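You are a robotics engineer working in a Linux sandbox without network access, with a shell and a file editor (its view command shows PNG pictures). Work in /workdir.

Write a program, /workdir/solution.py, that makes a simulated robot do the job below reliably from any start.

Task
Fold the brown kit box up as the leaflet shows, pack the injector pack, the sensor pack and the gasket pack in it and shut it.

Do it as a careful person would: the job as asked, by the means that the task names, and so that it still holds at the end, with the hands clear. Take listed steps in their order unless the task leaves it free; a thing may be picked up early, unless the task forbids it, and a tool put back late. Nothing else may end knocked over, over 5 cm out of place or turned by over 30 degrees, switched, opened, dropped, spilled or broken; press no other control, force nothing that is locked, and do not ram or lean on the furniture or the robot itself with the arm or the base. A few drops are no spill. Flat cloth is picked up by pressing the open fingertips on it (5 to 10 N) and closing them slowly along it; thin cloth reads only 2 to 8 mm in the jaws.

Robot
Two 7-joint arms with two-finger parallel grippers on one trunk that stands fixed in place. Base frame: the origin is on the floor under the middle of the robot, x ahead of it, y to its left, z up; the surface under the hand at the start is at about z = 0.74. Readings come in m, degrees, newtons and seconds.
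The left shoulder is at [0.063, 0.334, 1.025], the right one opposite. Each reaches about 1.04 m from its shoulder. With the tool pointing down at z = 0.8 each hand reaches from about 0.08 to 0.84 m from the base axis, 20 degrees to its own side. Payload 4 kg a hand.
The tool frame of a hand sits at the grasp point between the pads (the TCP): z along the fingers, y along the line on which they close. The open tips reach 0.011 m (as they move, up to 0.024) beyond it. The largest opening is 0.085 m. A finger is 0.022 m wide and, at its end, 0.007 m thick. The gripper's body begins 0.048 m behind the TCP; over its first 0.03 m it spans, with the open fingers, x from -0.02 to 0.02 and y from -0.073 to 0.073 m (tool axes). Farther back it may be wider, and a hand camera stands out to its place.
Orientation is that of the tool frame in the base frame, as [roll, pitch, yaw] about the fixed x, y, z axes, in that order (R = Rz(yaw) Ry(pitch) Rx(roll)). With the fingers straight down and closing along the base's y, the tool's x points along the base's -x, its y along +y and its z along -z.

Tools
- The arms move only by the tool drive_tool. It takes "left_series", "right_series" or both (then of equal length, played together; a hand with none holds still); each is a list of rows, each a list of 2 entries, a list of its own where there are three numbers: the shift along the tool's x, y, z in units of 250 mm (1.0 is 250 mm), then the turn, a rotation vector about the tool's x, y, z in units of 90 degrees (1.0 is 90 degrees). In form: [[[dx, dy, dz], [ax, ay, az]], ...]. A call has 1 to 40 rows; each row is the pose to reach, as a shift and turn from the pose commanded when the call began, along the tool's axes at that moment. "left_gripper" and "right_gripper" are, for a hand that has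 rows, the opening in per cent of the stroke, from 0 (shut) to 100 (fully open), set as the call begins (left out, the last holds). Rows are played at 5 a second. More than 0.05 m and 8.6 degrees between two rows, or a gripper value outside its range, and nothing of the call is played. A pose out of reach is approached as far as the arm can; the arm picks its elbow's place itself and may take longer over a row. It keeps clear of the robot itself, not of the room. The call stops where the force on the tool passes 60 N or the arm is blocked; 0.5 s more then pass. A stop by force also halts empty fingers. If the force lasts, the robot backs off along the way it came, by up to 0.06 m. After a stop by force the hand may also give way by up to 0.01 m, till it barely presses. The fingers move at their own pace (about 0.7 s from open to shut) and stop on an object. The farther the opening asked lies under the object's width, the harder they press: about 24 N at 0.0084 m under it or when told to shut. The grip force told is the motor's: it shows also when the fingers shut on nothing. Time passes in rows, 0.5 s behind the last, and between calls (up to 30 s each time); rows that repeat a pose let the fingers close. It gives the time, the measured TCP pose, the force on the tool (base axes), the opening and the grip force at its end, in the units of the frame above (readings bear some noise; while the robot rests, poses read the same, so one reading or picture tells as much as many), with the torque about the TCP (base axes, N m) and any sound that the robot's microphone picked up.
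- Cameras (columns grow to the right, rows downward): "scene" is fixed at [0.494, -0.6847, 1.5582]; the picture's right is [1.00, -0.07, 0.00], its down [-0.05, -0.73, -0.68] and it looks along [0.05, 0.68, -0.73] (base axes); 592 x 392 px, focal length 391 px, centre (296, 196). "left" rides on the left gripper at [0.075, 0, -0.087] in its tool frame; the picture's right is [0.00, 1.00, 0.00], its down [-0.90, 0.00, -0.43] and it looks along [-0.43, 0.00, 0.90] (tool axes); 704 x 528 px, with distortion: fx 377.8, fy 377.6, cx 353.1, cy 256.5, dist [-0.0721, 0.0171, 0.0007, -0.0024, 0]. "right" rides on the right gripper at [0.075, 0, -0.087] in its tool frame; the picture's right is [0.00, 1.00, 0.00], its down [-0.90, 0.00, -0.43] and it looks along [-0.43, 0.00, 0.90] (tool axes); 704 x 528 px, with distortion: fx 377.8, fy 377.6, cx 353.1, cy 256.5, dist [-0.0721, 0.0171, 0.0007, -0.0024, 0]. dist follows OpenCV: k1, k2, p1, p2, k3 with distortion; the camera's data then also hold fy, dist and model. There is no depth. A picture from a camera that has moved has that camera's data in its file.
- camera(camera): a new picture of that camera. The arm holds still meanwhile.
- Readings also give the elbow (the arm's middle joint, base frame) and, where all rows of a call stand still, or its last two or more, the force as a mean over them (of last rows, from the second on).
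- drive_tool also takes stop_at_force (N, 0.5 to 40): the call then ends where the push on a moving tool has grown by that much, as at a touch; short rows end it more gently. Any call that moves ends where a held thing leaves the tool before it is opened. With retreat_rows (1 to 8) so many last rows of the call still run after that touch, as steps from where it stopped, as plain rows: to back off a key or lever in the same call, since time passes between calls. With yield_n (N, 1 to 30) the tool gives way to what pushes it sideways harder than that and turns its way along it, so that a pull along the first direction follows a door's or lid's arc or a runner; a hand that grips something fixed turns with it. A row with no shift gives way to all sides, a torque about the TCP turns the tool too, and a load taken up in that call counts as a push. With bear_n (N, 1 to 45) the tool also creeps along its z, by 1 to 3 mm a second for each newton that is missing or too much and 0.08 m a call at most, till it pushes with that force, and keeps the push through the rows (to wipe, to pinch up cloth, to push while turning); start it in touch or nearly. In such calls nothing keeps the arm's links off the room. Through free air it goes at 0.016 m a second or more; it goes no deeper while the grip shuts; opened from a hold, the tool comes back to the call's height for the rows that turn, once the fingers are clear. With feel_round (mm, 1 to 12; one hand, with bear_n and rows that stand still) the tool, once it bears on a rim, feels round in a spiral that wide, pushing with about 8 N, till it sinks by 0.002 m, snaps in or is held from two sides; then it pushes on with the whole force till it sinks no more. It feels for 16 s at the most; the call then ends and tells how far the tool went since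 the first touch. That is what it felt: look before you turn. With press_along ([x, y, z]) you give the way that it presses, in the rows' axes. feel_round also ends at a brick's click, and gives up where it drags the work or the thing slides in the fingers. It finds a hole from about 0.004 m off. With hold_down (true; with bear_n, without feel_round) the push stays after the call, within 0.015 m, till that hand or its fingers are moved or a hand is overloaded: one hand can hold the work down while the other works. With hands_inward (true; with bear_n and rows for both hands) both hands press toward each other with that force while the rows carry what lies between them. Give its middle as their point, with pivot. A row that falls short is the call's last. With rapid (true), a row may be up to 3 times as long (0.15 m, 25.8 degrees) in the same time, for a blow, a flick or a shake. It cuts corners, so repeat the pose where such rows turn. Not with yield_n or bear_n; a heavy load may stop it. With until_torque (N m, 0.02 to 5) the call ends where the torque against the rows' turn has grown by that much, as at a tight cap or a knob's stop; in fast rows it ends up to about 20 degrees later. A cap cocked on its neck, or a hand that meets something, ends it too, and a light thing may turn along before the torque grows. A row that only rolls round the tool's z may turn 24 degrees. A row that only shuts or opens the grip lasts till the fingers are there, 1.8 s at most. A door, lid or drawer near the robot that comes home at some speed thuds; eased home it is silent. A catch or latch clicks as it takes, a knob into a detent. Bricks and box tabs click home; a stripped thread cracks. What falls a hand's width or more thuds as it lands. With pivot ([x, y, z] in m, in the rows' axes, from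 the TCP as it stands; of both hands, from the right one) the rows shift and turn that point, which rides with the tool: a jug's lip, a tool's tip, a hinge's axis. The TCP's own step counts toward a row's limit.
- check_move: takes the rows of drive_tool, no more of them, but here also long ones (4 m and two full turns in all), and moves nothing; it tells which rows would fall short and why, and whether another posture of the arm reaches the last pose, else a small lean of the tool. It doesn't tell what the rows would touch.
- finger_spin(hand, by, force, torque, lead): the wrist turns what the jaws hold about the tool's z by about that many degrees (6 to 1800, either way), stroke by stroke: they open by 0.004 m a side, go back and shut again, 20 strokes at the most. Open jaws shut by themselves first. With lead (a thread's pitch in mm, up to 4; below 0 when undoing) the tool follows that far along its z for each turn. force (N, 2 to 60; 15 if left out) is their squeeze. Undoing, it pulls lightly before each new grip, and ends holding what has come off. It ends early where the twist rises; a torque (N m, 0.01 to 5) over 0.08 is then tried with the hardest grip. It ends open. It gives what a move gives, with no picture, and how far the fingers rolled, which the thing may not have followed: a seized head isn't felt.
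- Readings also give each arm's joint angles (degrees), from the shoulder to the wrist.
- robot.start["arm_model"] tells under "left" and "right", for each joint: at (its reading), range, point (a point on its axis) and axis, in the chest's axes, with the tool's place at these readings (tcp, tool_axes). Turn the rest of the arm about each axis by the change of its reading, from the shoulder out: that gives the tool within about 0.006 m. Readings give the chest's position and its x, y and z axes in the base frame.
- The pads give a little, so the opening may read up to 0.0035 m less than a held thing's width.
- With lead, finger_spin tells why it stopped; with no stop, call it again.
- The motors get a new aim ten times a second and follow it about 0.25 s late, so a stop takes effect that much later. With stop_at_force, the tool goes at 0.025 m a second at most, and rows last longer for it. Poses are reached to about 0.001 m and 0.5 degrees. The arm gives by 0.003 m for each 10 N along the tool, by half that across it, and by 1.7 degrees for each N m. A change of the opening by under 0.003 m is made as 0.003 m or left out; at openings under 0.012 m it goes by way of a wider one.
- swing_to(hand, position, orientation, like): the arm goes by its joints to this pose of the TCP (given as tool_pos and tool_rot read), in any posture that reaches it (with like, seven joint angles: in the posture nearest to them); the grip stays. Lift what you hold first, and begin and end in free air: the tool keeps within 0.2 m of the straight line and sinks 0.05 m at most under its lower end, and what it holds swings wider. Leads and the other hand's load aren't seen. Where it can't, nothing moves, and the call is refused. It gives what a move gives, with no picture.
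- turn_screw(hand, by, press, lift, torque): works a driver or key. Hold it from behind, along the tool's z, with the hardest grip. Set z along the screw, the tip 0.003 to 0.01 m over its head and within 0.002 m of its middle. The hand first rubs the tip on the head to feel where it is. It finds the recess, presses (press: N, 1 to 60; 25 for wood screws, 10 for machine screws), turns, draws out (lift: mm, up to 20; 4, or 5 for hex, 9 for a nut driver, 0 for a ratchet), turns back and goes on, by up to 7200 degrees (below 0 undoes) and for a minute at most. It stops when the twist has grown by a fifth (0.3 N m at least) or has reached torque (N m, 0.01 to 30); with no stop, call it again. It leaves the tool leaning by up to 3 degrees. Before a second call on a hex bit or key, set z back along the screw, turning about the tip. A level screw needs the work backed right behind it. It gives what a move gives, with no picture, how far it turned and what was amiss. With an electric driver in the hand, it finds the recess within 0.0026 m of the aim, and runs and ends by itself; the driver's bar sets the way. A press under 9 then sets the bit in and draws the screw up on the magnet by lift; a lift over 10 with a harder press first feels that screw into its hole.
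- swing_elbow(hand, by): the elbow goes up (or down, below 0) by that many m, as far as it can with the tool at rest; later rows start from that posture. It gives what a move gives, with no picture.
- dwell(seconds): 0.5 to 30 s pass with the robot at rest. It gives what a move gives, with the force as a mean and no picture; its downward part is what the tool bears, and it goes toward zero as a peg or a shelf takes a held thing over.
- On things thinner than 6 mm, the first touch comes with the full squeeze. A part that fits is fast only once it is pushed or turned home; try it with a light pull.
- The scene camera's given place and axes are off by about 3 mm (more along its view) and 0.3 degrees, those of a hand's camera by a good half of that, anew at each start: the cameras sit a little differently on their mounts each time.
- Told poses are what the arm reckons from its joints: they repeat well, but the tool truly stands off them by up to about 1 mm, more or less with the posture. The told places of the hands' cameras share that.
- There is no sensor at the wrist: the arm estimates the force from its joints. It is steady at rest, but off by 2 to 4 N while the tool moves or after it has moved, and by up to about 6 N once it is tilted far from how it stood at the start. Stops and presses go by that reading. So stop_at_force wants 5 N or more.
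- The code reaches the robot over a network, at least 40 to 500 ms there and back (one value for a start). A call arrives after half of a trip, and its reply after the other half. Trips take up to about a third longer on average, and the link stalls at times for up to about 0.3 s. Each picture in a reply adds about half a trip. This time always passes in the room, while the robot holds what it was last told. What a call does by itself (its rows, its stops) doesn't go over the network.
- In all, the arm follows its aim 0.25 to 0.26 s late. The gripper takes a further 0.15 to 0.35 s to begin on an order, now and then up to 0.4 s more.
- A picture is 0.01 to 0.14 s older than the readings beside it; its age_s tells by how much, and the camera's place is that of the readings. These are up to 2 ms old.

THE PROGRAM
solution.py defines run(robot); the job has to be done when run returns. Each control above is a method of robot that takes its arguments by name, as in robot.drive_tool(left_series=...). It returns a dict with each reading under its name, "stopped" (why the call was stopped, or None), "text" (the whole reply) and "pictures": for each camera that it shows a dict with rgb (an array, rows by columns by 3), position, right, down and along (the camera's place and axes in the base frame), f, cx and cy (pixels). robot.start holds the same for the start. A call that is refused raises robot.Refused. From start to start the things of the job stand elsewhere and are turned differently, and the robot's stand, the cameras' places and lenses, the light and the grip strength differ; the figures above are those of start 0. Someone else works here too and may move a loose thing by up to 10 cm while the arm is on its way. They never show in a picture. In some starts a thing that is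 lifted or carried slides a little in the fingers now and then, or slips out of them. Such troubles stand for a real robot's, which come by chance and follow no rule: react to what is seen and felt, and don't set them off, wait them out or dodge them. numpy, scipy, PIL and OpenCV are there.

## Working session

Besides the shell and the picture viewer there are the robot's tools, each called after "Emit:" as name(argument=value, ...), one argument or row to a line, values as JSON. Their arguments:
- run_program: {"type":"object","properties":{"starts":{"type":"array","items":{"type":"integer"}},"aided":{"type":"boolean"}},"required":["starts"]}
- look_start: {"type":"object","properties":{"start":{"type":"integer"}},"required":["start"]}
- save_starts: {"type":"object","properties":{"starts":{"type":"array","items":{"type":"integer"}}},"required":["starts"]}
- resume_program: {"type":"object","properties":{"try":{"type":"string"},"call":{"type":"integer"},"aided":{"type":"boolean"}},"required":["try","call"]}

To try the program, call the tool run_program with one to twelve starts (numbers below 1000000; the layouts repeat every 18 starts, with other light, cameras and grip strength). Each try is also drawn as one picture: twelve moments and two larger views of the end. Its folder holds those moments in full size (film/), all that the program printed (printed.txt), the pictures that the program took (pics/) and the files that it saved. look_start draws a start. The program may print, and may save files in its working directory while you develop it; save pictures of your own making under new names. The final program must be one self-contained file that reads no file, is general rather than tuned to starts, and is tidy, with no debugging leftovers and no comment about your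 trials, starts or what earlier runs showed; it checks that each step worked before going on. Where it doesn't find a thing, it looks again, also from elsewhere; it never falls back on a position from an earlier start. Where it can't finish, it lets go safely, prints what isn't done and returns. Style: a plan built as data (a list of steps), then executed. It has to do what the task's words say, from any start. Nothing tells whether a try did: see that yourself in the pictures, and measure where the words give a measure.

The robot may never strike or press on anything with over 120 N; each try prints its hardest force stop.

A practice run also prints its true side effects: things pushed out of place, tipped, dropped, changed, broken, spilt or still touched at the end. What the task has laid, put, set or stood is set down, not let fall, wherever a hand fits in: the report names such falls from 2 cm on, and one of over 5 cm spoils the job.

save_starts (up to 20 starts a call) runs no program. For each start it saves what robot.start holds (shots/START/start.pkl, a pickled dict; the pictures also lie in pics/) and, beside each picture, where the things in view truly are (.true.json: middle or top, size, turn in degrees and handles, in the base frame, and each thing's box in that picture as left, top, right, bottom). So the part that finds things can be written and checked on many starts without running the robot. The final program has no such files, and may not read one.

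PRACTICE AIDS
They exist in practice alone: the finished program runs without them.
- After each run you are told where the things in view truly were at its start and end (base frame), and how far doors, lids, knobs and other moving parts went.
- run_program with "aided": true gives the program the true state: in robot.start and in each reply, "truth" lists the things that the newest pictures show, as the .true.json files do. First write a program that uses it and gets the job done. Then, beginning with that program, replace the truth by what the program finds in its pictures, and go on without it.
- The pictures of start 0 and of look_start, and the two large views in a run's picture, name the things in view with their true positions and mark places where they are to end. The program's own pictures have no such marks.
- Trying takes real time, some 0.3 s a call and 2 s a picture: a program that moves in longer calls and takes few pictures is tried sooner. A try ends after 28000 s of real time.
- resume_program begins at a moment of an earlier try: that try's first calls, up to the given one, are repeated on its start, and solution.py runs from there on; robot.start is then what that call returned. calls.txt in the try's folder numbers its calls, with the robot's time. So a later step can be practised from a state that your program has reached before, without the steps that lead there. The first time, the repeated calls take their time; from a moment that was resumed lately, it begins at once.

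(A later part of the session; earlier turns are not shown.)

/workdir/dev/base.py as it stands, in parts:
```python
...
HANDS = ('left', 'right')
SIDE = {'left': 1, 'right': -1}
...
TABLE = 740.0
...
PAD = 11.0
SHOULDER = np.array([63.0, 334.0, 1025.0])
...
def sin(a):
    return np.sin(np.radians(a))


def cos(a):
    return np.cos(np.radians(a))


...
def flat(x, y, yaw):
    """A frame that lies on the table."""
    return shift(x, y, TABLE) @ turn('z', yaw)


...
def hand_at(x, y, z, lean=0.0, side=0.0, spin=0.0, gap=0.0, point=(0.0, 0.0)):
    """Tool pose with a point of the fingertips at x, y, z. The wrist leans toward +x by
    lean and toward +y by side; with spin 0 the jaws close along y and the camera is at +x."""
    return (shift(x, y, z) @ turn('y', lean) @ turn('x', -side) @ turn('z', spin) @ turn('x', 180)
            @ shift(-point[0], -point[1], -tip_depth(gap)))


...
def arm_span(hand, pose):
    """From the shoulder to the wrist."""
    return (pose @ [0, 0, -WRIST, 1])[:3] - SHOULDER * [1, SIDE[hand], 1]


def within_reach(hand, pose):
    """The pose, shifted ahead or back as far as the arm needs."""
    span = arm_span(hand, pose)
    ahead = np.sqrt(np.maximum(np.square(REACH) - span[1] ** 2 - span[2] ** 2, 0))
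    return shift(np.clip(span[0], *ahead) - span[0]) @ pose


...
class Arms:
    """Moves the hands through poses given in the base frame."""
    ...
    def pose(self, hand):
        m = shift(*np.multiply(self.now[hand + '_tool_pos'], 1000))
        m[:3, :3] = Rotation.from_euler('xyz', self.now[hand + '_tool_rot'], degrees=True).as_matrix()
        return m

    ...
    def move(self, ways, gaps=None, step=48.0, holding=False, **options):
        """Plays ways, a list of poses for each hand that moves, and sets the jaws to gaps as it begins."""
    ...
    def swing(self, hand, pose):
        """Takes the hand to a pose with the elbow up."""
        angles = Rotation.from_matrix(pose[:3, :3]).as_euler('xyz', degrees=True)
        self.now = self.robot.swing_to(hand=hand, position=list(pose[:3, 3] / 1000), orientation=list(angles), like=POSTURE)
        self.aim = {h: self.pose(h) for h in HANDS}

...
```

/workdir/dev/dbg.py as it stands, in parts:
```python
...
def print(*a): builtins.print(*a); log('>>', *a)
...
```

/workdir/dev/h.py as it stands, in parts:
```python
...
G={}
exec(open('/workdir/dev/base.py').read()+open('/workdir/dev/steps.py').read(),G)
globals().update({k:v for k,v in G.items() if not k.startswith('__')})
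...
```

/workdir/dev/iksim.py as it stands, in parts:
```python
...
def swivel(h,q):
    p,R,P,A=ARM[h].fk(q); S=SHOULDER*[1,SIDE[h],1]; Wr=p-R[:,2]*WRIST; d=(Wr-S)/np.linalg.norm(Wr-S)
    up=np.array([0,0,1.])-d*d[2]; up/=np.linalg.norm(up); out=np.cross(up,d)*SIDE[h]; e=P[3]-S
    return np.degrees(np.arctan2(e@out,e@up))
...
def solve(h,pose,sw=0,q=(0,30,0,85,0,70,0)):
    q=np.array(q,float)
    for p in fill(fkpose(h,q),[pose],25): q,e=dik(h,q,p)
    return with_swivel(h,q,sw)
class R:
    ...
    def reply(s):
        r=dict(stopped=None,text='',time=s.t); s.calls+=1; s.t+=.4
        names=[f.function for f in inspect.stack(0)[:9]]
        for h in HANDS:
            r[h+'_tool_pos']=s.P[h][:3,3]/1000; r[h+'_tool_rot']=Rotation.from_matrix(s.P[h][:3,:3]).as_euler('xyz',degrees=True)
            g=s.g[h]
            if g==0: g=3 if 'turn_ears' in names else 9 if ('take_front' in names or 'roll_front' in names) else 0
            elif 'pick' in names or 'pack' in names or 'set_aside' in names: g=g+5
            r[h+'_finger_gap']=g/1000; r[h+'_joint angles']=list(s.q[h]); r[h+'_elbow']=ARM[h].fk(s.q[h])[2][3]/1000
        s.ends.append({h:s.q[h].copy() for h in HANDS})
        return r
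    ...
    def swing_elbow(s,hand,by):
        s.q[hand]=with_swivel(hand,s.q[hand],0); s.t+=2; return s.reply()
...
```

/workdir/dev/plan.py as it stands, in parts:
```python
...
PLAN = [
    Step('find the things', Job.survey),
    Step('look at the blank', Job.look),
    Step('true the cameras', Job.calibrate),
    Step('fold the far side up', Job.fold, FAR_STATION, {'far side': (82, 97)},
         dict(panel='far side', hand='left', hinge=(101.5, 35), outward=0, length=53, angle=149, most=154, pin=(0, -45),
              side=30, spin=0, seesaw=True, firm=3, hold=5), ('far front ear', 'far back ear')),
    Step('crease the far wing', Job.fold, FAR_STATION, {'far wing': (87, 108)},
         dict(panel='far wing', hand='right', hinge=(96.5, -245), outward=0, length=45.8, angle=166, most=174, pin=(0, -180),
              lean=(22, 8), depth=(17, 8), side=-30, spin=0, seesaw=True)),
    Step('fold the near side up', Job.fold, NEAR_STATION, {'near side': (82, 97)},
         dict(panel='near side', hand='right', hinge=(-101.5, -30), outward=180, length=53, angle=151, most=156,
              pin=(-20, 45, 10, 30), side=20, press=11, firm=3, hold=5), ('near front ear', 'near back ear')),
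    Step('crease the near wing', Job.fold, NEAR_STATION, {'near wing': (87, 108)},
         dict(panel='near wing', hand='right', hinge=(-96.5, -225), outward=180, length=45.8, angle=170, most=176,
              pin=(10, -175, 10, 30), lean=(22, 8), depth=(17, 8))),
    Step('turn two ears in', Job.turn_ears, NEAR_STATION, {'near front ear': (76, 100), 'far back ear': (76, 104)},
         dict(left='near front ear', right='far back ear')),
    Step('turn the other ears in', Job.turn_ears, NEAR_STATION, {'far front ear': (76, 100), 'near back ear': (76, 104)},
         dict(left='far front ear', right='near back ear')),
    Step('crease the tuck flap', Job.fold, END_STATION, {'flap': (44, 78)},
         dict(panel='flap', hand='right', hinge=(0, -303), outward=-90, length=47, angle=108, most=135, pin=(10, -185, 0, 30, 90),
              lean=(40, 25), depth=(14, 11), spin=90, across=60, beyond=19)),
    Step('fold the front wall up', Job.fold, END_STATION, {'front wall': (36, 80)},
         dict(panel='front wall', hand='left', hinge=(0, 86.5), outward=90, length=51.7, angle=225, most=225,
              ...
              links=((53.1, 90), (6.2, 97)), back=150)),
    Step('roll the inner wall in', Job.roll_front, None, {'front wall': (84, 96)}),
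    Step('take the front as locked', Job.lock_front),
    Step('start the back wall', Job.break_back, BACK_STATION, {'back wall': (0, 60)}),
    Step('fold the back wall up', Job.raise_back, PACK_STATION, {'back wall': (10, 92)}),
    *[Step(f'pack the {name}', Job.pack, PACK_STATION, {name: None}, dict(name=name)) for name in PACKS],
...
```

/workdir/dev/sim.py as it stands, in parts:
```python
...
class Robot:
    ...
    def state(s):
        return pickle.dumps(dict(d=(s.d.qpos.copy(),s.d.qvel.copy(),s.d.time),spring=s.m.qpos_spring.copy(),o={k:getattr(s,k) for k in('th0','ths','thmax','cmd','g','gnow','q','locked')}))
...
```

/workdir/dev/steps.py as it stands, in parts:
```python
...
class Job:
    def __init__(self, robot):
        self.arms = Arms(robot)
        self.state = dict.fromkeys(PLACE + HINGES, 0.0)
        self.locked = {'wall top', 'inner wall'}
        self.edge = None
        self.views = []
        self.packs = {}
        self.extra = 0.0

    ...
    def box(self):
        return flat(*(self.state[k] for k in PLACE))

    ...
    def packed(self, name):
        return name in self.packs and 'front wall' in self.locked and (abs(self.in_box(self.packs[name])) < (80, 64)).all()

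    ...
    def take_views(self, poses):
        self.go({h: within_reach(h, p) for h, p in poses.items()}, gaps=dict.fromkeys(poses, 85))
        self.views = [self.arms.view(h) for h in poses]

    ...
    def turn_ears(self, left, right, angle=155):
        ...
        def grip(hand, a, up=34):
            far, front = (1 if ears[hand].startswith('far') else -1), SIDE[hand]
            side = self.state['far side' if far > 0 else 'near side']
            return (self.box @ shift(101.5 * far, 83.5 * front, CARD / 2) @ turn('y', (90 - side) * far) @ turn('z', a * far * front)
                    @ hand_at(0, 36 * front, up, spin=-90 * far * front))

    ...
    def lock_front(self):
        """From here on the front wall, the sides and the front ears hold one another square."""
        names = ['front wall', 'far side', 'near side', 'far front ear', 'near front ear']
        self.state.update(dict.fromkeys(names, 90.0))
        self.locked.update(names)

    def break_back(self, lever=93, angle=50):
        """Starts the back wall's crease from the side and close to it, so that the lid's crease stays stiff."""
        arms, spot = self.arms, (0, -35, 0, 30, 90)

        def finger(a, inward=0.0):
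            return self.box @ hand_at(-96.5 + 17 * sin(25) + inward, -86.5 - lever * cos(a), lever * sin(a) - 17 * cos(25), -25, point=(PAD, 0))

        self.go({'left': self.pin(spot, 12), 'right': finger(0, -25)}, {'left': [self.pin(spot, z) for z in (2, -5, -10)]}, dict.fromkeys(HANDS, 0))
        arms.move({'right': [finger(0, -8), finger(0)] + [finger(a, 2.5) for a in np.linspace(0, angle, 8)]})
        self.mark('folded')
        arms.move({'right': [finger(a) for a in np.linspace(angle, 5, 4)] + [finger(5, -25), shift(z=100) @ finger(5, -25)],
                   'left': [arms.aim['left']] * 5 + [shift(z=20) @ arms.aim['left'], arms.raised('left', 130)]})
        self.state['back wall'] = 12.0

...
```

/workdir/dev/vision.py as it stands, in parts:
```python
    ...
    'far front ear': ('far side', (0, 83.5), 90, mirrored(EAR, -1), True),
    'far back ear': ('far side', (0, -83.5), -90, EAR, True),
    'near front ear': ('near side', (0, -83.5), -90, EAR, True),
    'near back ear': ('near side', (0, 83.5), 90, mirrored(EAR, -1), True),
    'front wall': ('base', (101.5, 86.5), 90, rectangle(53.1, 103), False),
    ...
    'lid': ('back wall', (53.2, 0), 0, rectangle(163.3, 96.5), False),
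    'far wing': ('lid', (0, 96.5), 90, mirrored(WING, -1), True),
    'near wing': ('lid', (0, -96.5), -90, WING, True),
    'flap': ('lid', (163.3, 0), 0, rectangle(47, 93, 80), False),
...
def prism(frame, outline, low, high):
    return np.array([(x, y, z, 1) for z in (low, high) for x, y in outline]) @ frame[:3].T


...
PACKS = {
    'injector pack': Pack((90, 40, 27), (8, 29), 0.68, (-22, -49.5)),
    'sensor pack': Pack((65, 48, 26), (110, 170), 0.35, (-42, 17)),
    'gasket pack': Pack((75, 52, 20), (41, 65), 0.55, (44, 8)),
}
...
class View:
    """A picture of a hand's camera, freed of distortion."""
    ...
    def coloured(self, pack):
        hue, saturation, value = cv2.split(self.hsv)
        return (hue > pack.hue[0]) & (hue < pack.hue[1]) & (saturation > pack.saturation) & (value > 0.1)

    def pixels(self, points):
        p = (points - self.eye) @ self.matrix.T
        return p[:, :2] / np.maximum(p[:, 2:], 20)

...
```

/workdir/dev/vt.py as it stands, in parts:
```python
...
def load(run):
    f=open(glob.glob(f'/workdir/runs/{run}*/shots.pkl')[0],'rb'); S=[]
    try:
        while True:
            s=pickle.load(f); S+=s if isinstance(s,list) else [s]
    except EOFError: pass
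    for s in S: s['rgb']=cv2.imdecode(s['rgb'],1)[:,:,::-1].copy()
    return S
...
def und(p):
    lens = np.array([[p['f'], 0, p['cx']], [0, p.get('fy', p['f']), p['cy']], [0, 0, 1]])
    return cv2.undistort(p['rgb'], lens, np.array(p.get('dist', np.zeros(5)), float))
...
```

```bash
cd /workdir; cat > dev/ev.py <<'E'
exec(open('/workdir/dev/iksim.py').read())
import warnings; warnings.simplefilter('ignore')
inspect.stack=lambda c=0,_f=sys._getframe: [type('F',(),{'function':f.f_code.co_name}) for f in iter((lambda box=[_f(1)]: (box.append(box[-1].f_back if box[-1] else None), box[-2])[1]),None)]
Arms.view=lambda s,h:None
AFTER={'fold the far side up':{'far side':90,'far front ear':-22,'far back ear':-22},'crease the far wing':{'far wing':96},
 'fold the near side up':{'near side':91,'near front ear':-35,'near back ear':-35},'crease the near wing':{'near wing':97},
 'turn two ears in':{'near front ear':88,'far back ear':88},'turn the other ears in':{'far front ear':88,'near back ear':88},
 'crease the tuck flap':{'flap':60},'fold the front wall up':{'front wall':50,'wall top':56,'inner wall':23},
 'roll the inner wall in':{'front wall':90,'wall top':90,'inner wall':90},'start the back wall':{'back wall':13},'fold the back wall up':{'back wall':33}}
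_C={}
def viewposes(x,y): return {h:within_reach(h,flat(x,y,0)@hand_at(20,125*SIDE[h],280)) for h in HANDS}
def trial(title,edge,sw=0,station=None,yaw=0,act=None,**how):
    st=[s for s in PLAN if s.title==title][0]; k=PLAN.index(st)
    station=station or next(s.station for s in PLAN[k::-1] if s.station)
    x,y=edge+station[0],np.interp(edge,(300,450),station[1:]); V=viewposes(x,y)
    key=(x,y,sw)
    if key not in _C: _C[key]={h:solve(h,V[h],sw) for h in HANDS}
    r=R(_C[key]); j=Job(r); j.edge=edge; j.state.update(x=x,y=y,yaw=yaw)
    for s in PLAN[:k]: j.state.update(AFTER.get(s.title,{}))
    (act or st.action)(j,**{**st.how,**how}); j.take_views(V)
    return r
def summary(r,hands=HANDS):
    out=''
    for h in hands:
        T=np.array(r.trace[h]); bad=T[:,5].min()<12 or abs(T[:,6]).max()>165 or T[:,3].max()>142 or T[:,7].max()>1 or T[:,8].max()>25
        out+=f' {h[0]}{"*" if bad else " "}j6>{T[:,5].min():4.0f} j7[{T[:,6].min():4.0f},{T[:,6].max():4.0f}] j4<{T[:,3].max():3.0f} j2<{abs(T[:,1]).max():3.0f} dq{T[:,8].max():3.0f} sw{swivel(h,r.q[h]):4.0f}|'
    return out
if __name__=='__main__':
  for s in PLAN:
    if (s.title in AFTER or 'shut' in s.title) and (len(sys.argv)<2 or any(a in s.title for a in sys.argv[1:])):
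        print(s.title)
        for edge in (300,350,400,450): print('  ',edge,summary(trial(s.title,edge)))
E
time python3 dev/ev.py; nproc
```

```text
fold the far side up
   300  l j6>  54 j7[ -15,  16] j4<104 j2< 58 dq  9 sw   0| r*j6> -22 j7[ -46,  51] j4<129 j2< 50 dq 10 sw  -1|
   350  l j6>  60 j7[ -13,  12] j4< 97 j2< 63 dq  9 sw   0| r*j6> -15 j7[ -42,  53] j4<123 j2< 52 dq  9 sw  -1|
   400  l j6>  67 j7[ -11,   8] j4< 89 j2< 70 dq 12 sw   0| r*j6>  -8 j7[ -38,  56] j4<115 j2< 55 dq  9 sw  -1|
   450  l j6>  74 j7[ -10,   4] j4< 79 j2< 81 dq 21 sw  -0| r*j6>  -1 j7[ -35,  59] j4<107 j2< 58 dq  8 sw  -1|
crease the far wing
   300  l*j6> -25 j7[ -15,  67] j4<131 j2< 52 dq  9 sw   0| r j6>  33 j7[ -46,  31] j4<115 j2< 57 dq 11 sw   0|
   350  l*j6> -16 j7[ -13,  67] j4<125 j2< 52 dq  8 sw   0| r j6>  38 j7[ -42,  23] j4<106 j2< 62 dq  9 sw   0|
   400  l*j6>  -9 j7[ -11,  66] j4<117 j2< 54 dq  7 sw  -0| r j6>  44 j7[ -38,  17] j4< 95 j2< 69 dq  8 sw   0|
   450  l*j6>  -1 j7[ -10,  66] j4<109 j2< 57 dq  7 sw  -0| r j6>  50 j7[ -35,  12] j4< 84 j2< 78 dq 13 sw   0|
fold the near side up
   300  l j6>  36 j7[  -8,  38] j4<117 j2< 46 dq  9 sw  -0| r*j6> -17 j7[-104, -42] j4<128 j2< 49 dq 22 sw   8|
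   350  l j6>  39 j7[ -10,  28] j4<108 j2< 49 dq  8 sw  -0| r*j6> -21 j7[ -85, -37] j4<130 j2< 47 dq 21 sw   9|
   400  l j6>  44 j7[ -12,  19] j4< 97 j2< 52 dq  7 sw  -0| r*j6> -23 j7[ -66, -31] j4<130 j2< 46 dq 16 sw   9|
   450  l j6>  49 j7[ -14,  12] j4< 86 j2< 56 dq  6 sw  -0| r*j6> -23 j7[ -48, -27] j4<129 j2< 45 dq 19 sw   7|
crease the near wing
   300  l j6>  28 j7[ -10,   6] j4<103 j2< 51 dq  5 sw   0| r*j6> -17 j7[-139, -42] j4<142 j2< 50 dq 21 sw  12|
   350  l j6>  35 j7[ -13,  -1] j4< 91 j2< 54 dq  5 sw   0| r*j6> -21 j7[-123, -37] j4<144 j2< 51 dq 22 sw  17|
   400  l j6>  43 j7[ -16,  -6] j4< 78 j2< 59 dq  4 sw  -0| r*j6> -21 j7[ -95, -31] j4<143 j2< 48 dq 20 sw  17|
   450  l j6>  52 j7[ -19, -12] j4< 64 j2< 65 dq  4 sw  -0| r*j6> -18 j7[ -69, -27] j4<140 j2< 45 dq 19 sw  14|
turn two ears in
   300  l j6>  17 j7[-132,  -5] j4<141 j2< 35 dq  9 sw  11| r j6>  53 j7[ -96,  62] j4< 77 j2< 56 dq  8 sw  -4|
   350  l j6>  24 j7[-129,   5] j4<131 j2< 37 dq  8 sw  11| r j6>  57 j7[ -93,  68] j4< 71 j2< 59 dq  8 sw  -4|
   400  l j6>  31 j7[-126,  12] j4<122 j2< 40 dq  8 sw   9| r j6>  61 j7[ -90,  75] j4< 63 j2< 62 dq  8 sw  -3|
   450  l j6>  38 j7[-126,  18] j4<111 j2< 44 dq  9 sw   8| r j6>  66 j7[ -89,  82] j4< 54 j2< 67 dq  8 sw  -3|
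turn the other ears in
   300  l j6>  36 j7[ -55,  91] j4<108 j2< 42 dq  8 sw  -4| r j6>  39 j7[-162, -12] j4<107 j2< 47 dq  8 sw   8|
   350  l j6>  43 j7[ -61,  88] j4< 96 j2< 48 dq  8 sw  -5| r j6>  41 j7[-154,  -5] j4<105 j2< 48 dq  8 sw   7|
   400  l j6>  49 j7[ -67,  88] j4< 84 j2< 54 dq  8 sw  -4| r j6>  43 j7[-148,   3] j4<102 j2< 49 dq  8 sw   7|
   450  l j6>  57 j7[ -73,  89] j4< 70 j2< 60 dq  7 sw  -3| r j6>  46 j7[-142,  10] j4< 97 j2< 50 dq 10 sw   7|
crease the tuck flap
   300  l*j6>   3 j7[ -86, -23] j4<113 j2< 49 dq  9 sw   0| r j6>  34 j7[ -41, 110] j4<140 j2< 51 dq 23 sw  -0|
   350  l j6>  16 j7[ -85, -20] j4<106 j2< 49 dq  8 sw   0| r j6>  35 j7[ -36,  93] j4<132 j2< 50 dq 20 sw  -1|
   400  l j6>  25 j7[ -87, -17] j4< 97 j2< 51 dq  8 sw   0| r j6>  36 j7[ -33,  78] j4<124 j2< 51 dq 17 sw  -1|
   450  l j6>  32 j7[ -89, -16] j4< 88 j2< 54 dq  8 sw   0| r j6>  39 j7[ -30,  65] j4<115 j2< 53 dq 14 sw  -1|
fold the front wall up
   300  l*j6>  25 j7[ -23, 111] j4<143 j2< 52 dq 22 sw  -2| r*j6>   9 j7[ -80, -25] j4<121 j2< 46 dq 19 sw   1|
   350  l j6>  29 j7[ -20,  94] j4<134 j2< 51 dq 19 sw  -4| r j6>  17 j7[ -80, -36] j4<113 j2< 46 dq  8 sw   0|
   400  l j6>  33 j7[ -17,  79] j4<126 j2< 51 dq 16 sw  -5| r j6>  25 j7[ -82, -33] j4<104 j2< 48 dq  6 sw   0|
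   450  l j6>  38 j7[ -16,  65] j4<117 j2< 53 dq 14 sw  -5| r j6>  32 j7[ -84, -30] j4< 95 j2< 51 dq  6 sw   0|
roll the inner wall in
   300  l*j6>  26 j7[ -81,  94] j4<135 j2< 53 dq 18 sw  -9| r*j6>   9 j7[ -88, -41] j4<121 j2< 43 dq 10 sw   0|
   350  l*j6>  30 j7[ -81,  83] j4<126 j2< 54 dq 15 sw -13| r j6>  20 j7[ -87, -36] j4<113 j2< 44 dq  7 sw  -0|
   400  l j6>  34 j7[ -82,  71] j4<116 j2< 56 dq 13 sw -14| r j6>  27 j7[ -87, -33] j4<104 j2< 46 dq  6 sw  -0|
   450  l j6>  39 j7[ -84,  60] j4<106 j2< 59 dq 11 sw -14| r j6>  34 j7[ -88, -30] j4< 95 j2< 49 dq  6 sw   0|
start the back wall
   300  l j6>  17 j7[ -63,  -6] j4<133 j2< 43 dq 24 sw   1| r*j6>  11 j7[-175, -45] j4<142 j2< 94 dq112 sw  87|
   350  l j6>  22 j7[ -65, -16] j4<123 j2< 44 dq 13 sw   0| r*j6>-103 j7[-175, -39] j4<143 j2< 59 dq 30 sw -72|
   400  l j6>  27 j7[ -69, -16] j4<114 j2< 46 dq  9 sw   0| r*j6> -25 j7[-132, -34] j4<142 j2< 55 dq 28 sw   1|
   450  l j6>  32 j7[ -73, -16] j4<103 j2< 49 dq  6 sw   0| r*j6> -19 j7[ -96, -30] j4<138 j2< 50 dq 24 sw  -0|
fold the back wall up
   300  l j6>  33 j7[ -25, -18] j4<113 j2< 35 dq  8 sw  -0| r j6>  38 j7[ -48, -19] j4<121 j2< 45 dq 17 sw   2|
   350  l j6>  38 j7[ -24, -18] j4<103 j2< 39 dq  8 sw  -0| r j6>  43 j7[ -54, -27] j4<112 j2< 47 dq 14 sw   2|
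   400  l j6>  44 j7[ -22, -17] j4< 92 j2< 43 dq  7 sw   0| r j6>  47 j7[ -59, -27] j4<102 j2< 51 dq 12 sw   2|
   450  l j6>  51 j7[ -21, -16] j4< 81 j2< 48 dq  7 sw  -0| r j6>  52 j7[ -64, -24] j4< 91 j2< 55 dq 11 sw   1|
shut the lid
   300  l j6>  27 j7[ -63,  49] j4<122 j2< 51 dq 12 sw   6| r j6>  33 j7[ -64, -23] j4<121 j2< 40 dq  9 sw  -3|
   350  l j6>  31 j7[ -66,  40] j4<112 j2< 53 dq 11 sw   6| r j6>  38 j7[ -66, -28] j4<112 j2< 43 dq  7 sw  -3|
   400  l j6>  36 j7[ -69,  33] j4<102 j2< 55 dq 10 sw   6| r j6>  43 j7[ -68, -25] j4<102 j2< 46 dq  6 sw  -3|
   450  l j6>  41 j7[ -74,  27] j4< 91 j2< 58 dq  9 sw   5| r j6>  47 j7[ -72, -23] j4< 91 j2< 51 dq  6 sw  -3|
2
real	0m5.822s
user	0m5.974s
sys	0m0.052s
```

```bash
cd /workdir; cat >> dev/ev.py <<'E'
def smin(h,q):
    p1,R1,P,A=ARM[h].fk(q); return np.linalg.svd(np.vstack([np.cross(A,p1-P).T/400,A.T]),compute_uv=False)[-1]
def robust(title,edge,station=None,hands=HANDS,cases=((0,0,0,0),(10,-5,15,2),(-10,-5,-15,-2),(10,5,-15,2),(-10,5,15,-2)),**how):
    st=[s for s in PLAN if s.title==title][0]; station=station or next(s.station for s in PLAN[PLAN.index(st)::-1] if s.station)
    rs=[trial(title,edge,sw,(station[0]+dx,station[1]+dy,station[2]+dy),yaw,**how) for sw,dx,dy,yaw in cases]; out=''
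    for h in hands:
        T=np.vstack([r.trace[h] for r in rs]); sm=min(smin(h,q[:7]) for q in T); flips=sum(r.q[h][5]<0 or abs(r.q[h][4])>90 for r in rs)
        bad=flips or abs(T[:,6]).max()>165 or T[:,3].max()>143.5 or T[:,7].max()>1 or T[:,8].max()>30
        out+=f' {h[0]}{"*" if bad else " "}s{sm*100:3.0f} j6>{T[:,5].min():4.0f} j7[{T[:,6].min():4.0f},{T[:,6].max():4.0f}] j4<{T[:,3].max():3.0f} dq{T[:,8].max():3.0f} f{flips}|'
    return out
E
cat > /tmp/c.py <<'E'
__name__='x'
exec(open('/workdir/dev/ev.py').read())
for t in ('fold the far side up','crease the far wing','crease the tuck flap','fold the front wall up','roll the inner wall in','turn two ears in','turn the other ears in'):
    print(t)
    for e in (300,350,450): print('  ',e,robust(t,e))
for side in (20,0,-10):
  for y in (100,150,200):
    print('near side',side,y,*[robust('fold the near side up',e,(120,y,y),hands=['right'],side=side) for e in (300,375,450)])
E
time python3 /tmp/c.py
```

```text
fold the far side up
   300  l s  8 j6>  47 j7[ -32,  43] j4<106 dq 26 f0| r s 15 j6> -32 j7[ -55,  87] j4<132 dq 16 f0|
   350  l s 28 j6>  53 j7[ -24,  31] j4< 98 dq 11 f0| r s 21 j6> -21 j7[ -50,  83] j4<126 dq 13 f0|
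   450  l s  2 j6>  69 j7[ -19,  13] j4< 80 dq 21 f0| r s 25 j6>  -4 j7[ -41,  78] j4<111 dq 11 f0|
crease the far wing
   300  l*s  6 j6> -31 j7[ -29, 169] j4<135 dq 20 f0| r s 24 j6>  27 j7[ -55,  51] j4<120 dq 12 f0|
   350  l*s  3 j6> -21 j7[ -24, 175] j4<127 dq 18 f0| r*s 27 j6>  34 j7[ -50,  40] j4<110 dq  9 f0|
   450  l s 24 j6>  -3 j7[ -19,  99] j4<111 dq  8 f0| r*s  6 j6>  49 j7[ -41,  24] j4< 89 dq 17 f0|
crease the tuck flap
   300  l s 11 j6>  -1 j7[-123, -11] j4<116 dq 11 f0| r*s 16 j6>  22 j7[ -50, 118] j4<144 dq 25 f0|
   350  l s 15 j6>   7 j7[-109,  -9] j4<108 dq  9 f0| r s 21 j6>  24 j7[ -46, 103] j4<135 dq 21 f0|
   450  l s 24 j6>  24 j7[-102,  -7] j4< 90 dq  8 f0| r s 27 j6>  33 j7[ -37,  76] j4<118 dq 15 f0|
fold the front wall up
   300  l*s 15 j6>   6 j7[ -33, 120] j4<144 dq 28 f0| r s  5 j6>   0 j7[ -94, -25] j4<125 dq 19 f0|
   350  l s 21 j6>  14 j7[ -30, 104] j4<136 dq 21 f0| r s 12 j6>  10 j7[ -93, -27] j4<117 dq  9 f0|
   450  l s 28 j6>  26 j7[ -25,  77] j4<119 dq 15 f0| r s 23 j6>  27 j7[ -93, -23] j4< 99 dq  6 f0|
roll the inner wall in
   300  l*s 16 j6>  11 j7[-102, 102] j4<136 dq 20 f0| r s  9 j6>   6 j7[-103, -31] j4<125 dq 11 f0|
   350  l*s 20 j6>  21 j7[ -95,  90] j4<128 dq 16 f0| r s 16 j6>  14 j7[-100, -27] j4<117 dq  9 f0|
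   450  l s 28 j6>  32 j7[ -95,  68] j4<109 dq 12 f0| r s 24 j6>  30 j7[ -97, -23] j4< 99 dq  7 f0|
turn two ears in
   300  l s 16 j6>  16 j7[-155,  34] j4<142 dq  9 f0| r s 26 j6>  51 j7[-104,  69] j4< 82 dq  8 f0|
   350  l s 22 j6>  22 j7[-146,  31] j4<133 dq  8 f0| r s 24 j6>  54 j7[-100,  74] j4< 76 dq  8 f0|
   450  l s 27 j6>  35 j7[-139,  34] j4<113 dq  9 f0| r s 16 j6>  64 j7[ -93,  84] j4< 59 dq  8 f0|
turn the other ears in
   300  l s 28 j6>  36 j7[ -81, 114] j4<109 dq  9 f0| r*s 29 j6>  37 j7[-171,  -2] j4<110 dq  8 f0|
   350  l s 33 j6>  42 j7[ -80, 104] j4< 98 dq  8 f0| r s 27 j6>  38 j7[-163,   5] j4<108 dq  8 f0|
   450  l s 24 j6>  56 j7[ -83,  99] j4< 73 dq  8 f0| r s 19 j6>  44 j7[-149,  17] j4<101 dq 11 f0|
near side 20 100  r*s  4 j6> -39 j7[-138, -30] j4<141 dq 57 f0|  r s 12 j6> -30 j7[ -92, -26] j4<136 dq 28 f0|  r s 16 j6> -22 j7[ -67, -24] j4<127 dq 22 f0|
near side 20 150  r s  8 j6> -28 j7[-125, -35] j4<132 dq 30 f0|  r s 14 j6> -21 j7[ -94, -31] j4<127 dq 21 f0|  r s 10 j6> -15 j7[ -72, -29] j4<120 dq 27 f0|
near side 20 200  r s 12 j6> -16 j7[-120, -40] j4<123 dq 20 f0|  r s 17 j6> -13 j7[ -96, -36] j4<119 dq 20 f0|  r s 10 j6>  -9 j7[ -77, -34] j4<112 dq 27 f0|
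near side 0 100  r s 17 j6>  17 j7[-135, -30] j4<120 dq 14 f0|  r s 18 j6>  16 j7[-116, -26] j4<117 dq 13 f0|  r s 16 j6>  15 j7[ -96, -24] j4<111 dq 18 f0|
near side 0 150  r s 23 j6>  24 j7[-123, -35] j4<110 dq 12 f0|  r s 22 j6>  23 j7[-108, -31] j4<107 dq 13 f0|  r s 10 j6>  23 j7[ -92, -29] j4<102 dq 22 f0|
near side 0 200  r*s 25 j6>  31 j7[-114, -40] j4<100 dq 10 f0|  r*s 17 j6>  30 j7[-102, -36] j4< 97 dq 15 f0|  r s 10 j6>  30 j7[ -89, -34] j4< 92 dq 22 f0|
near side -10 100  r*s 28 j6>  35 j7[-121, -30] j4<109 dq 11 f0|  r s 26 j6>  34 j7[-109, -26] j4<106 dq 11 f0|  r s 16 j6>  34 j7[ -95, -24] j4<100 dq 17 f0|
near side -10 150  r*s 29 j6>  42 j7[-114, -35] j4< 98 dq 10 f0|  r*s 22 j6>  41 j7[-102, -31] j4< 96 dq 11 f0|  r s 10 j6>  41 j7[ -91, -29] j4< 90 dq 20 f0|
near side -10 200  r*s 25 j6>  49 j7[-107, -40] j4< 88 dq  9 f0|  r*s 17 j6>  48 j7[ -98, -36] j4< 85 dq 13 f0|  r*s 10 j6>  48 j7[ -87, -34] j4< 79 dq 19 f0|
real	0m27.057s
user	0m27.223s
sys	0m0.032s
```

```bash
cd /workdir; python3 - <<'E'
import re
s=open('dev/ev.py').read()
s=s.replace("""T=np.vstack([r.trace[h] for r in rs]); sm=min(smin(h,q[:7]) for q in T);""","""T=np.vstack([r.trace[h] for r in rs]); sm=min(smin(h,q[:7]) for q in T if q[3]>60);""")
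s=s.replace("""bad=flips or abs(T[:,6]).max()>165 or T[:,3].max()>143.5 or T[:,7].max()>1 or T[:,8].max()>30
        out+=f' {h[0]}{"*" if bad else " "}s{sm*100:3.0f} j6>{T[:,5].min():4.0f} j7[{T[:,6].min():4.0f},{T[:,6].max():4.0f}] j4<{T[:,3].max():3.0f} dq{T[:,8].max():3.0f} f{flips}|'""",
"""out+=f' {h[0]} s{sm*100:3.0f} j6>{T[:,5].min():3.0f} j7 {abs(T[:,6]).max():3.0f} j4[{T[:,3].min():3.0f},{T[:,3].max():3.0f}] dq{T[:,8].max():3.0f}'+(f' FLIP{flips}' if flips else '')+(f' ERR{T[:,7].max():.0f}' if T[:,7].max()>1.5 else '')+'|'""")
s=s.replace("(10,-5,15,2),(-10,-5,-15,-2),(10,5,-15,2),(-10,5,15,-2)","(6,-5,15,2),(-6,-5,-15,-2),(6,5,-15,2),(-6,5,15,-2)")
open('dev/ev.py','w').write(s)
s=open('dev/steps.py').read()
s=s.replace("def break_back(self, lever=93, angle=50):","def break_back(self, lever=93, angle=50, side=0, lean=25):").replace("""-96.5 + 17 * sin(25) + inward, -86.5 - lever * cos(a), lever * sin(a) - 17 * cos(25), -25, point=(PAD, 0))""","""-96.5 + 17 * sin(lean) + inward, -86.5 - lever * cos(a), lever * sin(a) - 17 * cos(lean), -lean, side, point=(PAD, 0))""")
open('dev/steps.py','w').write(s)
E
cat > /tmp/c.py <<'E'
__name__='x'
exec(open('/workdir/dev/ev.py').read())
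E3=(300,375,450)
for side in (0,-10):
  for y in (100,150):
    print('near wing',side,y,*[robust('crease the near wing',e,(120,y,y),hands=['right'],side=side) for e in E3])
for y in (70,110,150):
    print('near wing by left',y,*[robust('crease the near wing',e,(120,y,y),hand='left',pin=(10,-275,10,-30),hands=['left']) for e in E3])
    print('                 ',y,*[robust('crease the near wing',e,(120,y,y),hand='left',pin=(10,-275,10,-30),hands=['right']) for e in E3])
for side in (0,15):
  for y in (110,150,190):
    print('break',side,y,*[robust('start the back wall',e,(55,y,y),hands=['right'],side=side) for e in E3])
for y in (110,150,190): print('  left',y,*[robust('start the back wall',e,(55,y,y),hands=['left'],side=15) for e in E3])
E
time python3 /tmp/c.py
```

```text
near wing 0 100  r s  8 j6> 10 j7 175 j4[ 70,145] dq 91 ERR99|  r s  5 j6>-117 j7 175 j4[ 56,145] dq117 FLIP3 ERR6|  r s 14 j6>-18 j7  81 j4[ 33,138] dq 23|
near wing 0 150  r s  3 j6>-117 j7 175 j4[ 64,145] dq 46 FLIP1 ERR25|  r s  6 j6>-20 j7 117 j4[ 47,140] dq 21|  r s 17 j6> -9 j7  84 j4[ 20,131] dq 28|
near wing -10 100  r s  6 j6>  3 j7 173 j4[ 72,144] dq 26|  r s  3 j6>-109 j7 175 j4[ 57,139] dq 26 FLIP1|  r s 14 j6>  0 j7  99 j4[ 34,130] dq 21|
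near wing -10 150  r s 11 j6> 14 j7 139 j4[ 64,135] dq 16|  r s 14 j6> 10 j7 118 j4[ 47,130] dq 16|  r s 20 j6> 11 j7  93 j4[ 20,123] dq 27|
near wing by left 70  l s 27 j6> 26 j7 125 j4[ 79,111] dq 12|  l s 27 j6> 25 j7 108 j4[ 70,104] dq 10|  l s 26 j6> 25 j7  92 j4[ 56, 95] dq  9|
                  70  r s 29 j6> 38 j7  48 j4[ 76,115] dq 13|  r s 28 j6> 47 j7  36 j4[ 61,100] dq 10|  r s 28 j6> 57 j7  31 j4[ 40, 84] dq 13|
near wing by left 110  l s 24 j6> 21 j7 133 j4[ 88,117] dq 13|  l s 25 j6> 19 j7 113 j4[ 77,110] dq 11|  l s 27 j6> 19 j7  95 j4[ 60,103] dq  9|
                  110  r s 27 j6> 35 j7  44 j4[ 71,116] dq 13|  r s 28 j6> 45 j7  39 j4[ 55,101] dq 12|  r s 27 j6> 54 j7  34 j4[ 31, 84] dq 16|
near wing by left 150  l s 21 j6> 15 j7 141 j4[ 92,122] dq 16|  l s 21 j6> 13 j7 120 j4[ 79,116] dq 12|  l s 24 j6> 14 j7  97 j4[ 62,110] dq 10|
                  150  r s 26 j6> 32 j7  48 j4[ 64,116] dq 14|  r s 28 j6> 43 j7  41 j4[ 47,101] dq 14|  r s 27 j6> 53 j7  36 j4[ 20, 84] dq 22|
break 0 110  r s  5 j6>-15 j7 175 j4[ 80,145] dq112 ERR4|  r s  5 j6>-113 j7 175 j4[ 69,141] dq 32 FLIP1|  r s  9 j6>-18 j7 110 j4[ 52,135] dq 23|
break 0 150  r s  3 j6> -1 j7 175 j4[ 75,138] dq 44|  r s  2 j6>-18 j7 175 j4[ 62,136] dq 26|  r s 14 j6> -8 j7 105 j4[ 44,129] dq 21|
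break 0 190  r s  6 j6>  6 j7 155 j4[ 67,132] dq 20|  r s 10 j6>  0 j7 130 j4[ 54,129] dq 20|  r s 18 j6>  1 j7 101 j4[ 34,122] dq 25|
break 15 110  r s 19 j6> 24 j7 142 j4[ 81,130] dq 17|  r s 18 j6> 21 j7 128 j4[ 69,127] dq 17|  r s 19 j6> 20 j7 110 j4[ 52,121] dq 17|
break 15 150  r s 24 j6> 30 j7 131 j4[ 75,122] dq 15|  r s 23 j6> 27 j7 118 j4[ 62,120] dq 15|  r s 24 j6> 27 j7 104 j4[ 44,114] dq 18|
break 15 190  r s 28 j6> 35 j7 123 j4[ 67,115] dq 13|  r s 27 j6> 33 j7 112 j4[ 54,112] dq 14|  r s 27 j6> 32 j7  99 j4[ 34,107] dq 21|
  left 110  l s  8 j6> -6 j7  86 j4[101,135] dq 24|  l s 15 j6> 12 j7  75 j4[ 90,121] dq 10|  l s 23 j6> 27 j7  77 j4[ 75,107] dq  7|
  left 150  l s  8 j6> -3 j7  83 j4[102,136] dq 21|  l s 17 j6> 15 j7  70 j4[ 91,123] dq 10|  l s 24 j6> 29 j7  72 j4[ 77,108] dq  7|
  left 190  l s 10 j6> -0 j7  78 j4[103,137] dq 17|  l s 19 j6> 18 j7  66 j4[ 92,123] dq  9|  l s 25 j6> 31 j7  69 j4[ 78,109] dq  7|
real	0m33.913s
user	0m34.015s
sys	0m0.039s
```

```bash
cd /workdir; cp solution.py /tmp/solution_036.py; cat dev/base.py > solution.py; cat >> solution.py <<'E'

np.set_printoptions(precision=0, suppress=True, linewidth=200)
def swivel(a, h):
    d = arm_span(h, a.pose(h)); d /= np.linalg.norm(d)
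    up = np.array([0, 0, 1.]) - d * d[2]; up /= np.linalg.norm(up); out = np.cross(up, d) * SIDE[h]
    e = np.multiply(a.now[h + '_elbow'], 1000) - SHOULDER * [1, SIDE[h], 1]
    return np.degrees(np.arctan2(e @ out, e @ up))
def run(robot):
    a = Arms(robot)
    def show(tag, h):
        print(tag, h, f't={a.now["time"]:.1f}', np.array(a.now[h + '_joint angles']), f'sw {swivel(a, h):.1f}', a.pose(h)[:3, 3], [l[:200] for l in a.now['text'].split('\n') if not l.startswith(('left_', 'right_', 'time', 'chest'))])
    def elbow(h, by):
        try:
            a.now = robot.swing_elbow(hand=h, by=by); show(f'elbow {by}', h)
        except robot.Refused as e: print('refused', e)
    for h in HANDS:
        show('start', h); elbow(h, 0.2)
    for h in HANDS: a.swing(h, hand_at(500, 280 * SIDE[h], TABLE + 430, -25)); show('swing', h)
    a.move({h: [hand_at(480, 120 + 125 * SIDE[h], TABLE + 280)] for h in HANDS})
    for h in HANDS:
        show('view', h); elbow(h, 0.2); elbow(h, 0.2); elbow(h, -0.03); elbow(h, 0.2); elbow(h, -0.01); elbow(h, 0.2)
        a.swing(h, a.pose(h)); show('swing', h)
E
```

```text
(no output)
```

Emit:
run_program(
  starts=[0],
  aided=true,
)

```text
start 0: the program ran to its end; ended at 49 s after 19 calls; force stops 0; side effects: none; picture: runs/037_start0/film.png
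truly, at the start (base frame, m): brown kit box middle [0.599, 0.087, 0.741], turned 169.0 degrees; injector pack middle [0.742, 0.354, 0.753], turned 3.0 degrees; brown kit box inside top [0.599, 0.085, 0.743], turned 169.0 degrees; sensor pack middle [0.564, 0.455, 0.753], turned 111.0 degrees; gasket pack middle [0.533, -0.337, 0.75], turned -41.0 degrees; brown kit box right back ear middle [0.453, 0.0, 0.741], turned to 0.0 degrees (shut 90.0, open 0.0); brown kit box right lid wing middle [0.442, -0.112, 0.741], turned to 0.0 degrees (shut 90.0, open 0.0); brown kit box back wall middle [0.578, -0.025, 0.741], turned to -0.0 degrees (shut 90.0, open 0.0); brown kit box lid middle [0.558, -0.131, 0.741], turned to 0.0 degrees (shut 90.0, open 0.0); brown kit box right side middle [0.474, 0.111, 0.741], turned to 0.0 degrees (shut 90.0, open 0.0); brown kit box lid flap middle [0.539, -0.232, 0.741], turned to 0.0 degrees (shut 90.0, open 0.0); brown kit box right front ear middle [0.495, 0.221, 0.741], turned to -0.0 degrees (shut 90.0, open 0.0); brown kit box inner wall middle [0.632, 0.256, 0.741], turned to -0.0 degrees (shut 90.0, open 0.0); brown kit box wall top middle [0.626, 0.227, 0.741], turned to -0.0 degrees (shut 90.0, open 0.0); brown kit box left lid wing middle [0.673, -0.156, 0.741], turned to 0.0 degrees (shut 90.0, open 0.0); brown kit box front wall middle [0.621, 0.198, 0.741], turned to -0.0 degrees (shut 90.0, open 0.0)
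truly, at the end (base frame, m): brown kit box middle [0.599, 0.087, 0.741], turned 169.0 degrees; injector pack middle [0.742, 0.354, 0.753], turned 3.0 degrees; brown kit box inside top [0.599, 0.085, 0.743], turned 169.0 degrees; sensor pack middle [0.564, 0.455, 0.753], turned 111.0 degrees; gasket pack middle [0.533, -0.337, 0.75], turned -41.0 degrees; brown kit box right front ear middle [0.495, 0.221, 0.741], turned to -0.0 degrees (shut 90.0, open 0.0); brown kit box right back ear middle [0.453, 0.0, 0.741], turned to 0.0 degrees (shut 90.0, open 0.0); brown kit box back wall middle [0.578, -0.025, 0.741], turned to -0.0 degrees (shut 90.0, open 0.0); brown kit box right lid wing middle [0.442, -0.112, 0.741], turned to 0.0 degrees (shut 90.0, open 0.0); brown kit box right side middle [0.474, 0.111, 0.741], turned to 0.0 degrees (shut 90.0, open 0.0); brown kit box lid middle [0.558, -0.131, 0.741], turned to 0.0 degrees (shut 90.0, open 0.0); brown kit box wall top middle [0.626, 0.227, 0.741], turned to -0.0 degrees (shut 90.0, open 0.0); brown kit box front wall middle [0.621, 0.198, 0.741], turned to -0.0 degrees (shut 90.0, open 0.0); brown kit box inner wall middle [0.632, 0.256, 0.741], turned to -0.0 degrees (shut 90.0, open 0.0); brown kit box left back ear middle [0.704, -0.048, 0.741], turned to 0.0 degrees (shut 90.0, open 0.0); brown kit box lid flap middle [0.539, -0.232, 0.741], turned to 0.0 degrees (shut 90.0, open 0.0)
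truly, parts that move: brown kit box right back ear turns from 90 (shut) to 0 (open) degrees: 0 at the start, 0 to 0 on the way, 0 at the end; brown kit box right lid wing turns from 90 (shut) to 0 (open) degrees: 0 at the start, 0 to 0 on the way, 0 at the end; brown kit box back wall turns from 90 (shut) to 0 (open) degrees: -0 at the start, -0 to -0 on the way, -0 at the end; brown kit box lid turns from 90 (shut) to 0 (open) degrees: 0 at the start, 0 to 0 on the way, 0 at the end; brown kit box right side turns from 90 (shut) to 0 (open) degrees: 0 at the start, 0 to 0 on the way, 0 at the end; brown kit box lid flap turns from 90 (shut) to 0 (open) degrees: 0 at the start, 0 to 0 on the way, 0 at the end; brown kit box right front ear turns from 90 (shut) to 0 (open) degrees: -0 at the start, -0 to -0 on the way, -0 at the end; brown kit box inner wall turns from 90 (shut) to 0 (open) degrees: -0 at the start, -0 to -0 on the way, -0 at the end
7.  -56. 1002.] ['left hand out of reach, approached as far as the arm can: row 1']
elbow 0.2 right t=3.3 [ 22.  27. -20.  81.  10.  73. 137.] sw 11.1 [ 457.  -56. 1002.] ['right hand out of reach, approached as far as the arm can: row 1']
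swing left t=12.5 [ -2.  -1. -11.  86.   4.  70.  -9.] sw -0.3 [ 490.  280. 1191.] []
swing right t=20.8 [ -6.  -1. -15.  86.   4.  70.  -9.] sw -0.3 [ 490. -280. 1192.] []
view left t=23.8 [  2.  18. -12.  86.   4.  76. -15.] sw 5.1 [ 480.  245. 1044.] ["left joints allow a turn about the tool's z of: [240.0, -170.0]", "right joints allow a turn about the tool's z of: [140.0, -250.0]"]
elbow 0.2 left t=24.9 [  2.  18. -12.  86.   4.  76. -15.] sw 5.1 [ 480.  245. 1044.] ['left hand out of reach, approached as far as the arm can: row 1']
elbow 0.2 left t=26.1 [  2.  18. -12.  86.   4.  76. -15.] sw 5.1 [ 480.  245. 1044.] ['left hand out of reach, approached as far as the arm can: row 1']
elbow -0.03 left t=28.7 [-28.  28. -62.  85.  25.  81. -35.] sw 30.6 [ 480.  245. 1044.] []
elbow 0.2 left t=31.0 [ -9.  20. -29.  86.  10.  77. -21.] sw 12.0 [ 480.  245. 1044.] ['left hand out of reach, approached as far as the arm can: row 1']
elbow -0.01 left t=32.4 [-16.  22. -40.  86.  14.  78. -25.] sw 17.0 [ 480.  245. 1044.] []
elbow 0.2 left t=33.9 [-10.  20. -30.  86.  10.  77. -21.] sw 12.4 [ 480.  245. 1044.] ['left hand out of reach, approached as far as the arm can: row 1']
swing left t=36.1 [  9.  17.  -3.  86.   1.  76. -12.] sw 1.5 [ 480.  245. 1044.] []
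view right t=36.1 [ 25.  33. -24.  64.  13.  85. -47.] sw 15.6 [ 481.   -6. 1044.] []
elbow 0.2 right t=37.8 [ 32.  32. -10.  64.   5.  84. -42.] sw 6.9 [ 481.   -6. 1044.] ['right hand out of reach, approached as far as the arm can: row 1']
elbow 0.2 right t=38.8 [ 32.  32. -10.  64.   5.  84. -42.] sw 7.1 [ 481.   -6. 1044.] ['right hand out of reach, approached as far as the arm can: row 1']
elbow -0.03 right t=41.1 [ 15.  38. -47.  63.  27.  88. -56.] sw 32.0 [ 481.   -6. 1044.] []
elbow 0.2 right t=43.3 [ 30.  32. -14.  64.   7.  85. -43.] sw 9.5 [ 481.   -6. 1044.] ['right hand out of reach, approached as far as the arm can: row 1']
elbow -0.01 right t=44.9 [ 23.  34. -29.  64.  16.  86. -49.] sw 18.8 [ 481.   -6. 1044.] []
elbow 0.2 right t=46.4 [ 28.  32. -17.  64.   9.  85. -44.] sw 11.6 [ 481.   -6. 1044.] ['right hand out of reach, approached as far as the arm can: row 1']
swing right t=48.7 [ 34.  32.  -7.  64.   4.  84. -40.] sw 5.1 [ 481.   -6. 1044.] []
```

```bash
cd /workdir; ls -d runs/*/shots.pkl | tr '\n' ' '; ls shots | tr '\n' ' '; cat > /tmp/d.py <<'E'
exec(open('/workdir/dev/vt.py').read())
np.set_printoptions(precision=2)
P=PACKS['injector pack']; crops=[]
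for run in ['036_start4','036_start5','036_start12','036_start15','034_start7','034_start12']+sys.argv[1:]:
    try: S=load(run)
    except Exception as e: print(run,e); continue
    A=[];B=[];C=[]; best=None
    for s in S[::2]:
        v=View(s); T={t['name']:t for t in s['truth']}; own=v.coloured(P)&v.clear; m=np.zeros(own.shape,np.uint8)
        if 'injector pack' in T:
            t=T['injector pack']; c=np.array(t['centre'])*1000
            q=v.pixels(prism(flat(c[0],c[1],t['yaw']),[(x*45,y*20) for x in(-1,1) for y in(-1,1)],0,29)); cv2.fillConvexPoly(m,cv2.convexHull(np.int32(q)),1)
            if (m>0)[own].sum()>50:
                A.append(np.median(v.hsv[own&(m>0)],0).tolist()+[own[m>0].mean()])
                if best is None or m.sum()>best[0]: best=(m.sum(),und(s),q.mean(0))
        m=cv2.dilate(m,np.ones((15,15),np.uint8)); f=own&(m==0)&(v.ground[...,0]>(s['edge'] or 300)-20)
        if f.sum()>100: B.append(np.median(v.hsv[f],0).tolist()+[np.percentile(v.hsv[f][:,2],95),f.sum()])
        if (v.card&v.clear).sum()>3000: C.append(np.median(v.hsv[v.card&v.clear&(v.ground[...,0]>(s['edge'] or 300))],0))
    print(run,'pack',np.min(A,0),np.median(A,0),'\n   false',len(B),np.median(B,0) if B else '',np.max(B,0) if B else '','card',np.median(C,0))
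    x,y=np.int32(np.clip(best[2],100,(604,428))); crops.append(best[1][y-100:y+100,x-100:x+100,::-1])
cv2.imwrite('/tmp/a.png',np.hstack(crops))
E
python3 /tmp/d.py
```

```text
runs/016_start10/shots.pkl runs/017_start10/shots.pkl runs/018_start10/shots.pkl runs/019_start10/shots.pkl runs/020_start10/shots.pkl runs/021_start10/shots.pkl runs/022_start10/shots.pkl runs/023_start10/shots.pkl runs/024_start10/shots.pkl runs/025_start10/shots.pkl runs/026_start10/shots.pkl runs/027_start10/shots.pkl runs/028_start10/shots.pkl runs/029_start10/shots.pkl runs/030_start10/shots.pkl runs/031_start10/shots.pkl runs/032_start10/shots.pkl runs/033_start10/shots.pkl runs/034_start12/shots.pkl runs/034_start2/shots.pkl runs/034_start4/shots.pkl runs/034_start7/shots.pkl runs/035_start7/shots.pkl runs/036_start12/shots.pkl runs/036_start15/shots.pkl runs/036_start4/shots.pkl runs/036_start5/shots.pkl 0 1 10 11 12 13 14 15 16 17 2 3 4 5 6 7 8 9 036_start4 pack [19.91  0.75  0.42  0.12] [23.27  0.84  0.58  0.3 ] 
   false 22 [  28.45    0.7     0.26    0.33 1240.  ] [  28.58    0.72    0.28    0.36 4991.  ] card [30.9   0.45  0.62]
036_start5 pack [22.74  0.81  0.5   0.24] [25.57  0.86  0.66  0.37] 
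   false 5 [ 28.02   0.7    0.15   0.19 331.  ] [ 28.21   0.75   0.19   0.25 422.  ] card [32.2   0.41  0.68]
036_start12 pack [24.73  0.86  0.69  0.29] [24.73  0.86  0.69  0.29] 
   false 0   card [31.75  0.41  0.69]
036_start15 pack [19.62  0.81  0.41  0.22] [23.24  0.88  0.56  0.42] 
   false 8 [ 28.33   0.7    0.2    0.26 703.  ] [  28.54    0.72    0.23    0.28 1721.  ] card [29.35  0.43  0.68]
034_start7 pack [18.56  0.8   0.4   0.15] [22.11  0.85  0.45  0.38] 
   false 19 [ 27.8    0.7    0.14   0.2  728.  ] [  28.3     0.72    0.23    0.29 1777.  ] card [29.83  0.42  0.63]
034_start12 pack [24.72  0.86  0.67  0.23] [24.94  0.86  0.68  0.27] 
   false 0   card [31.38  0.41  0.65]
```

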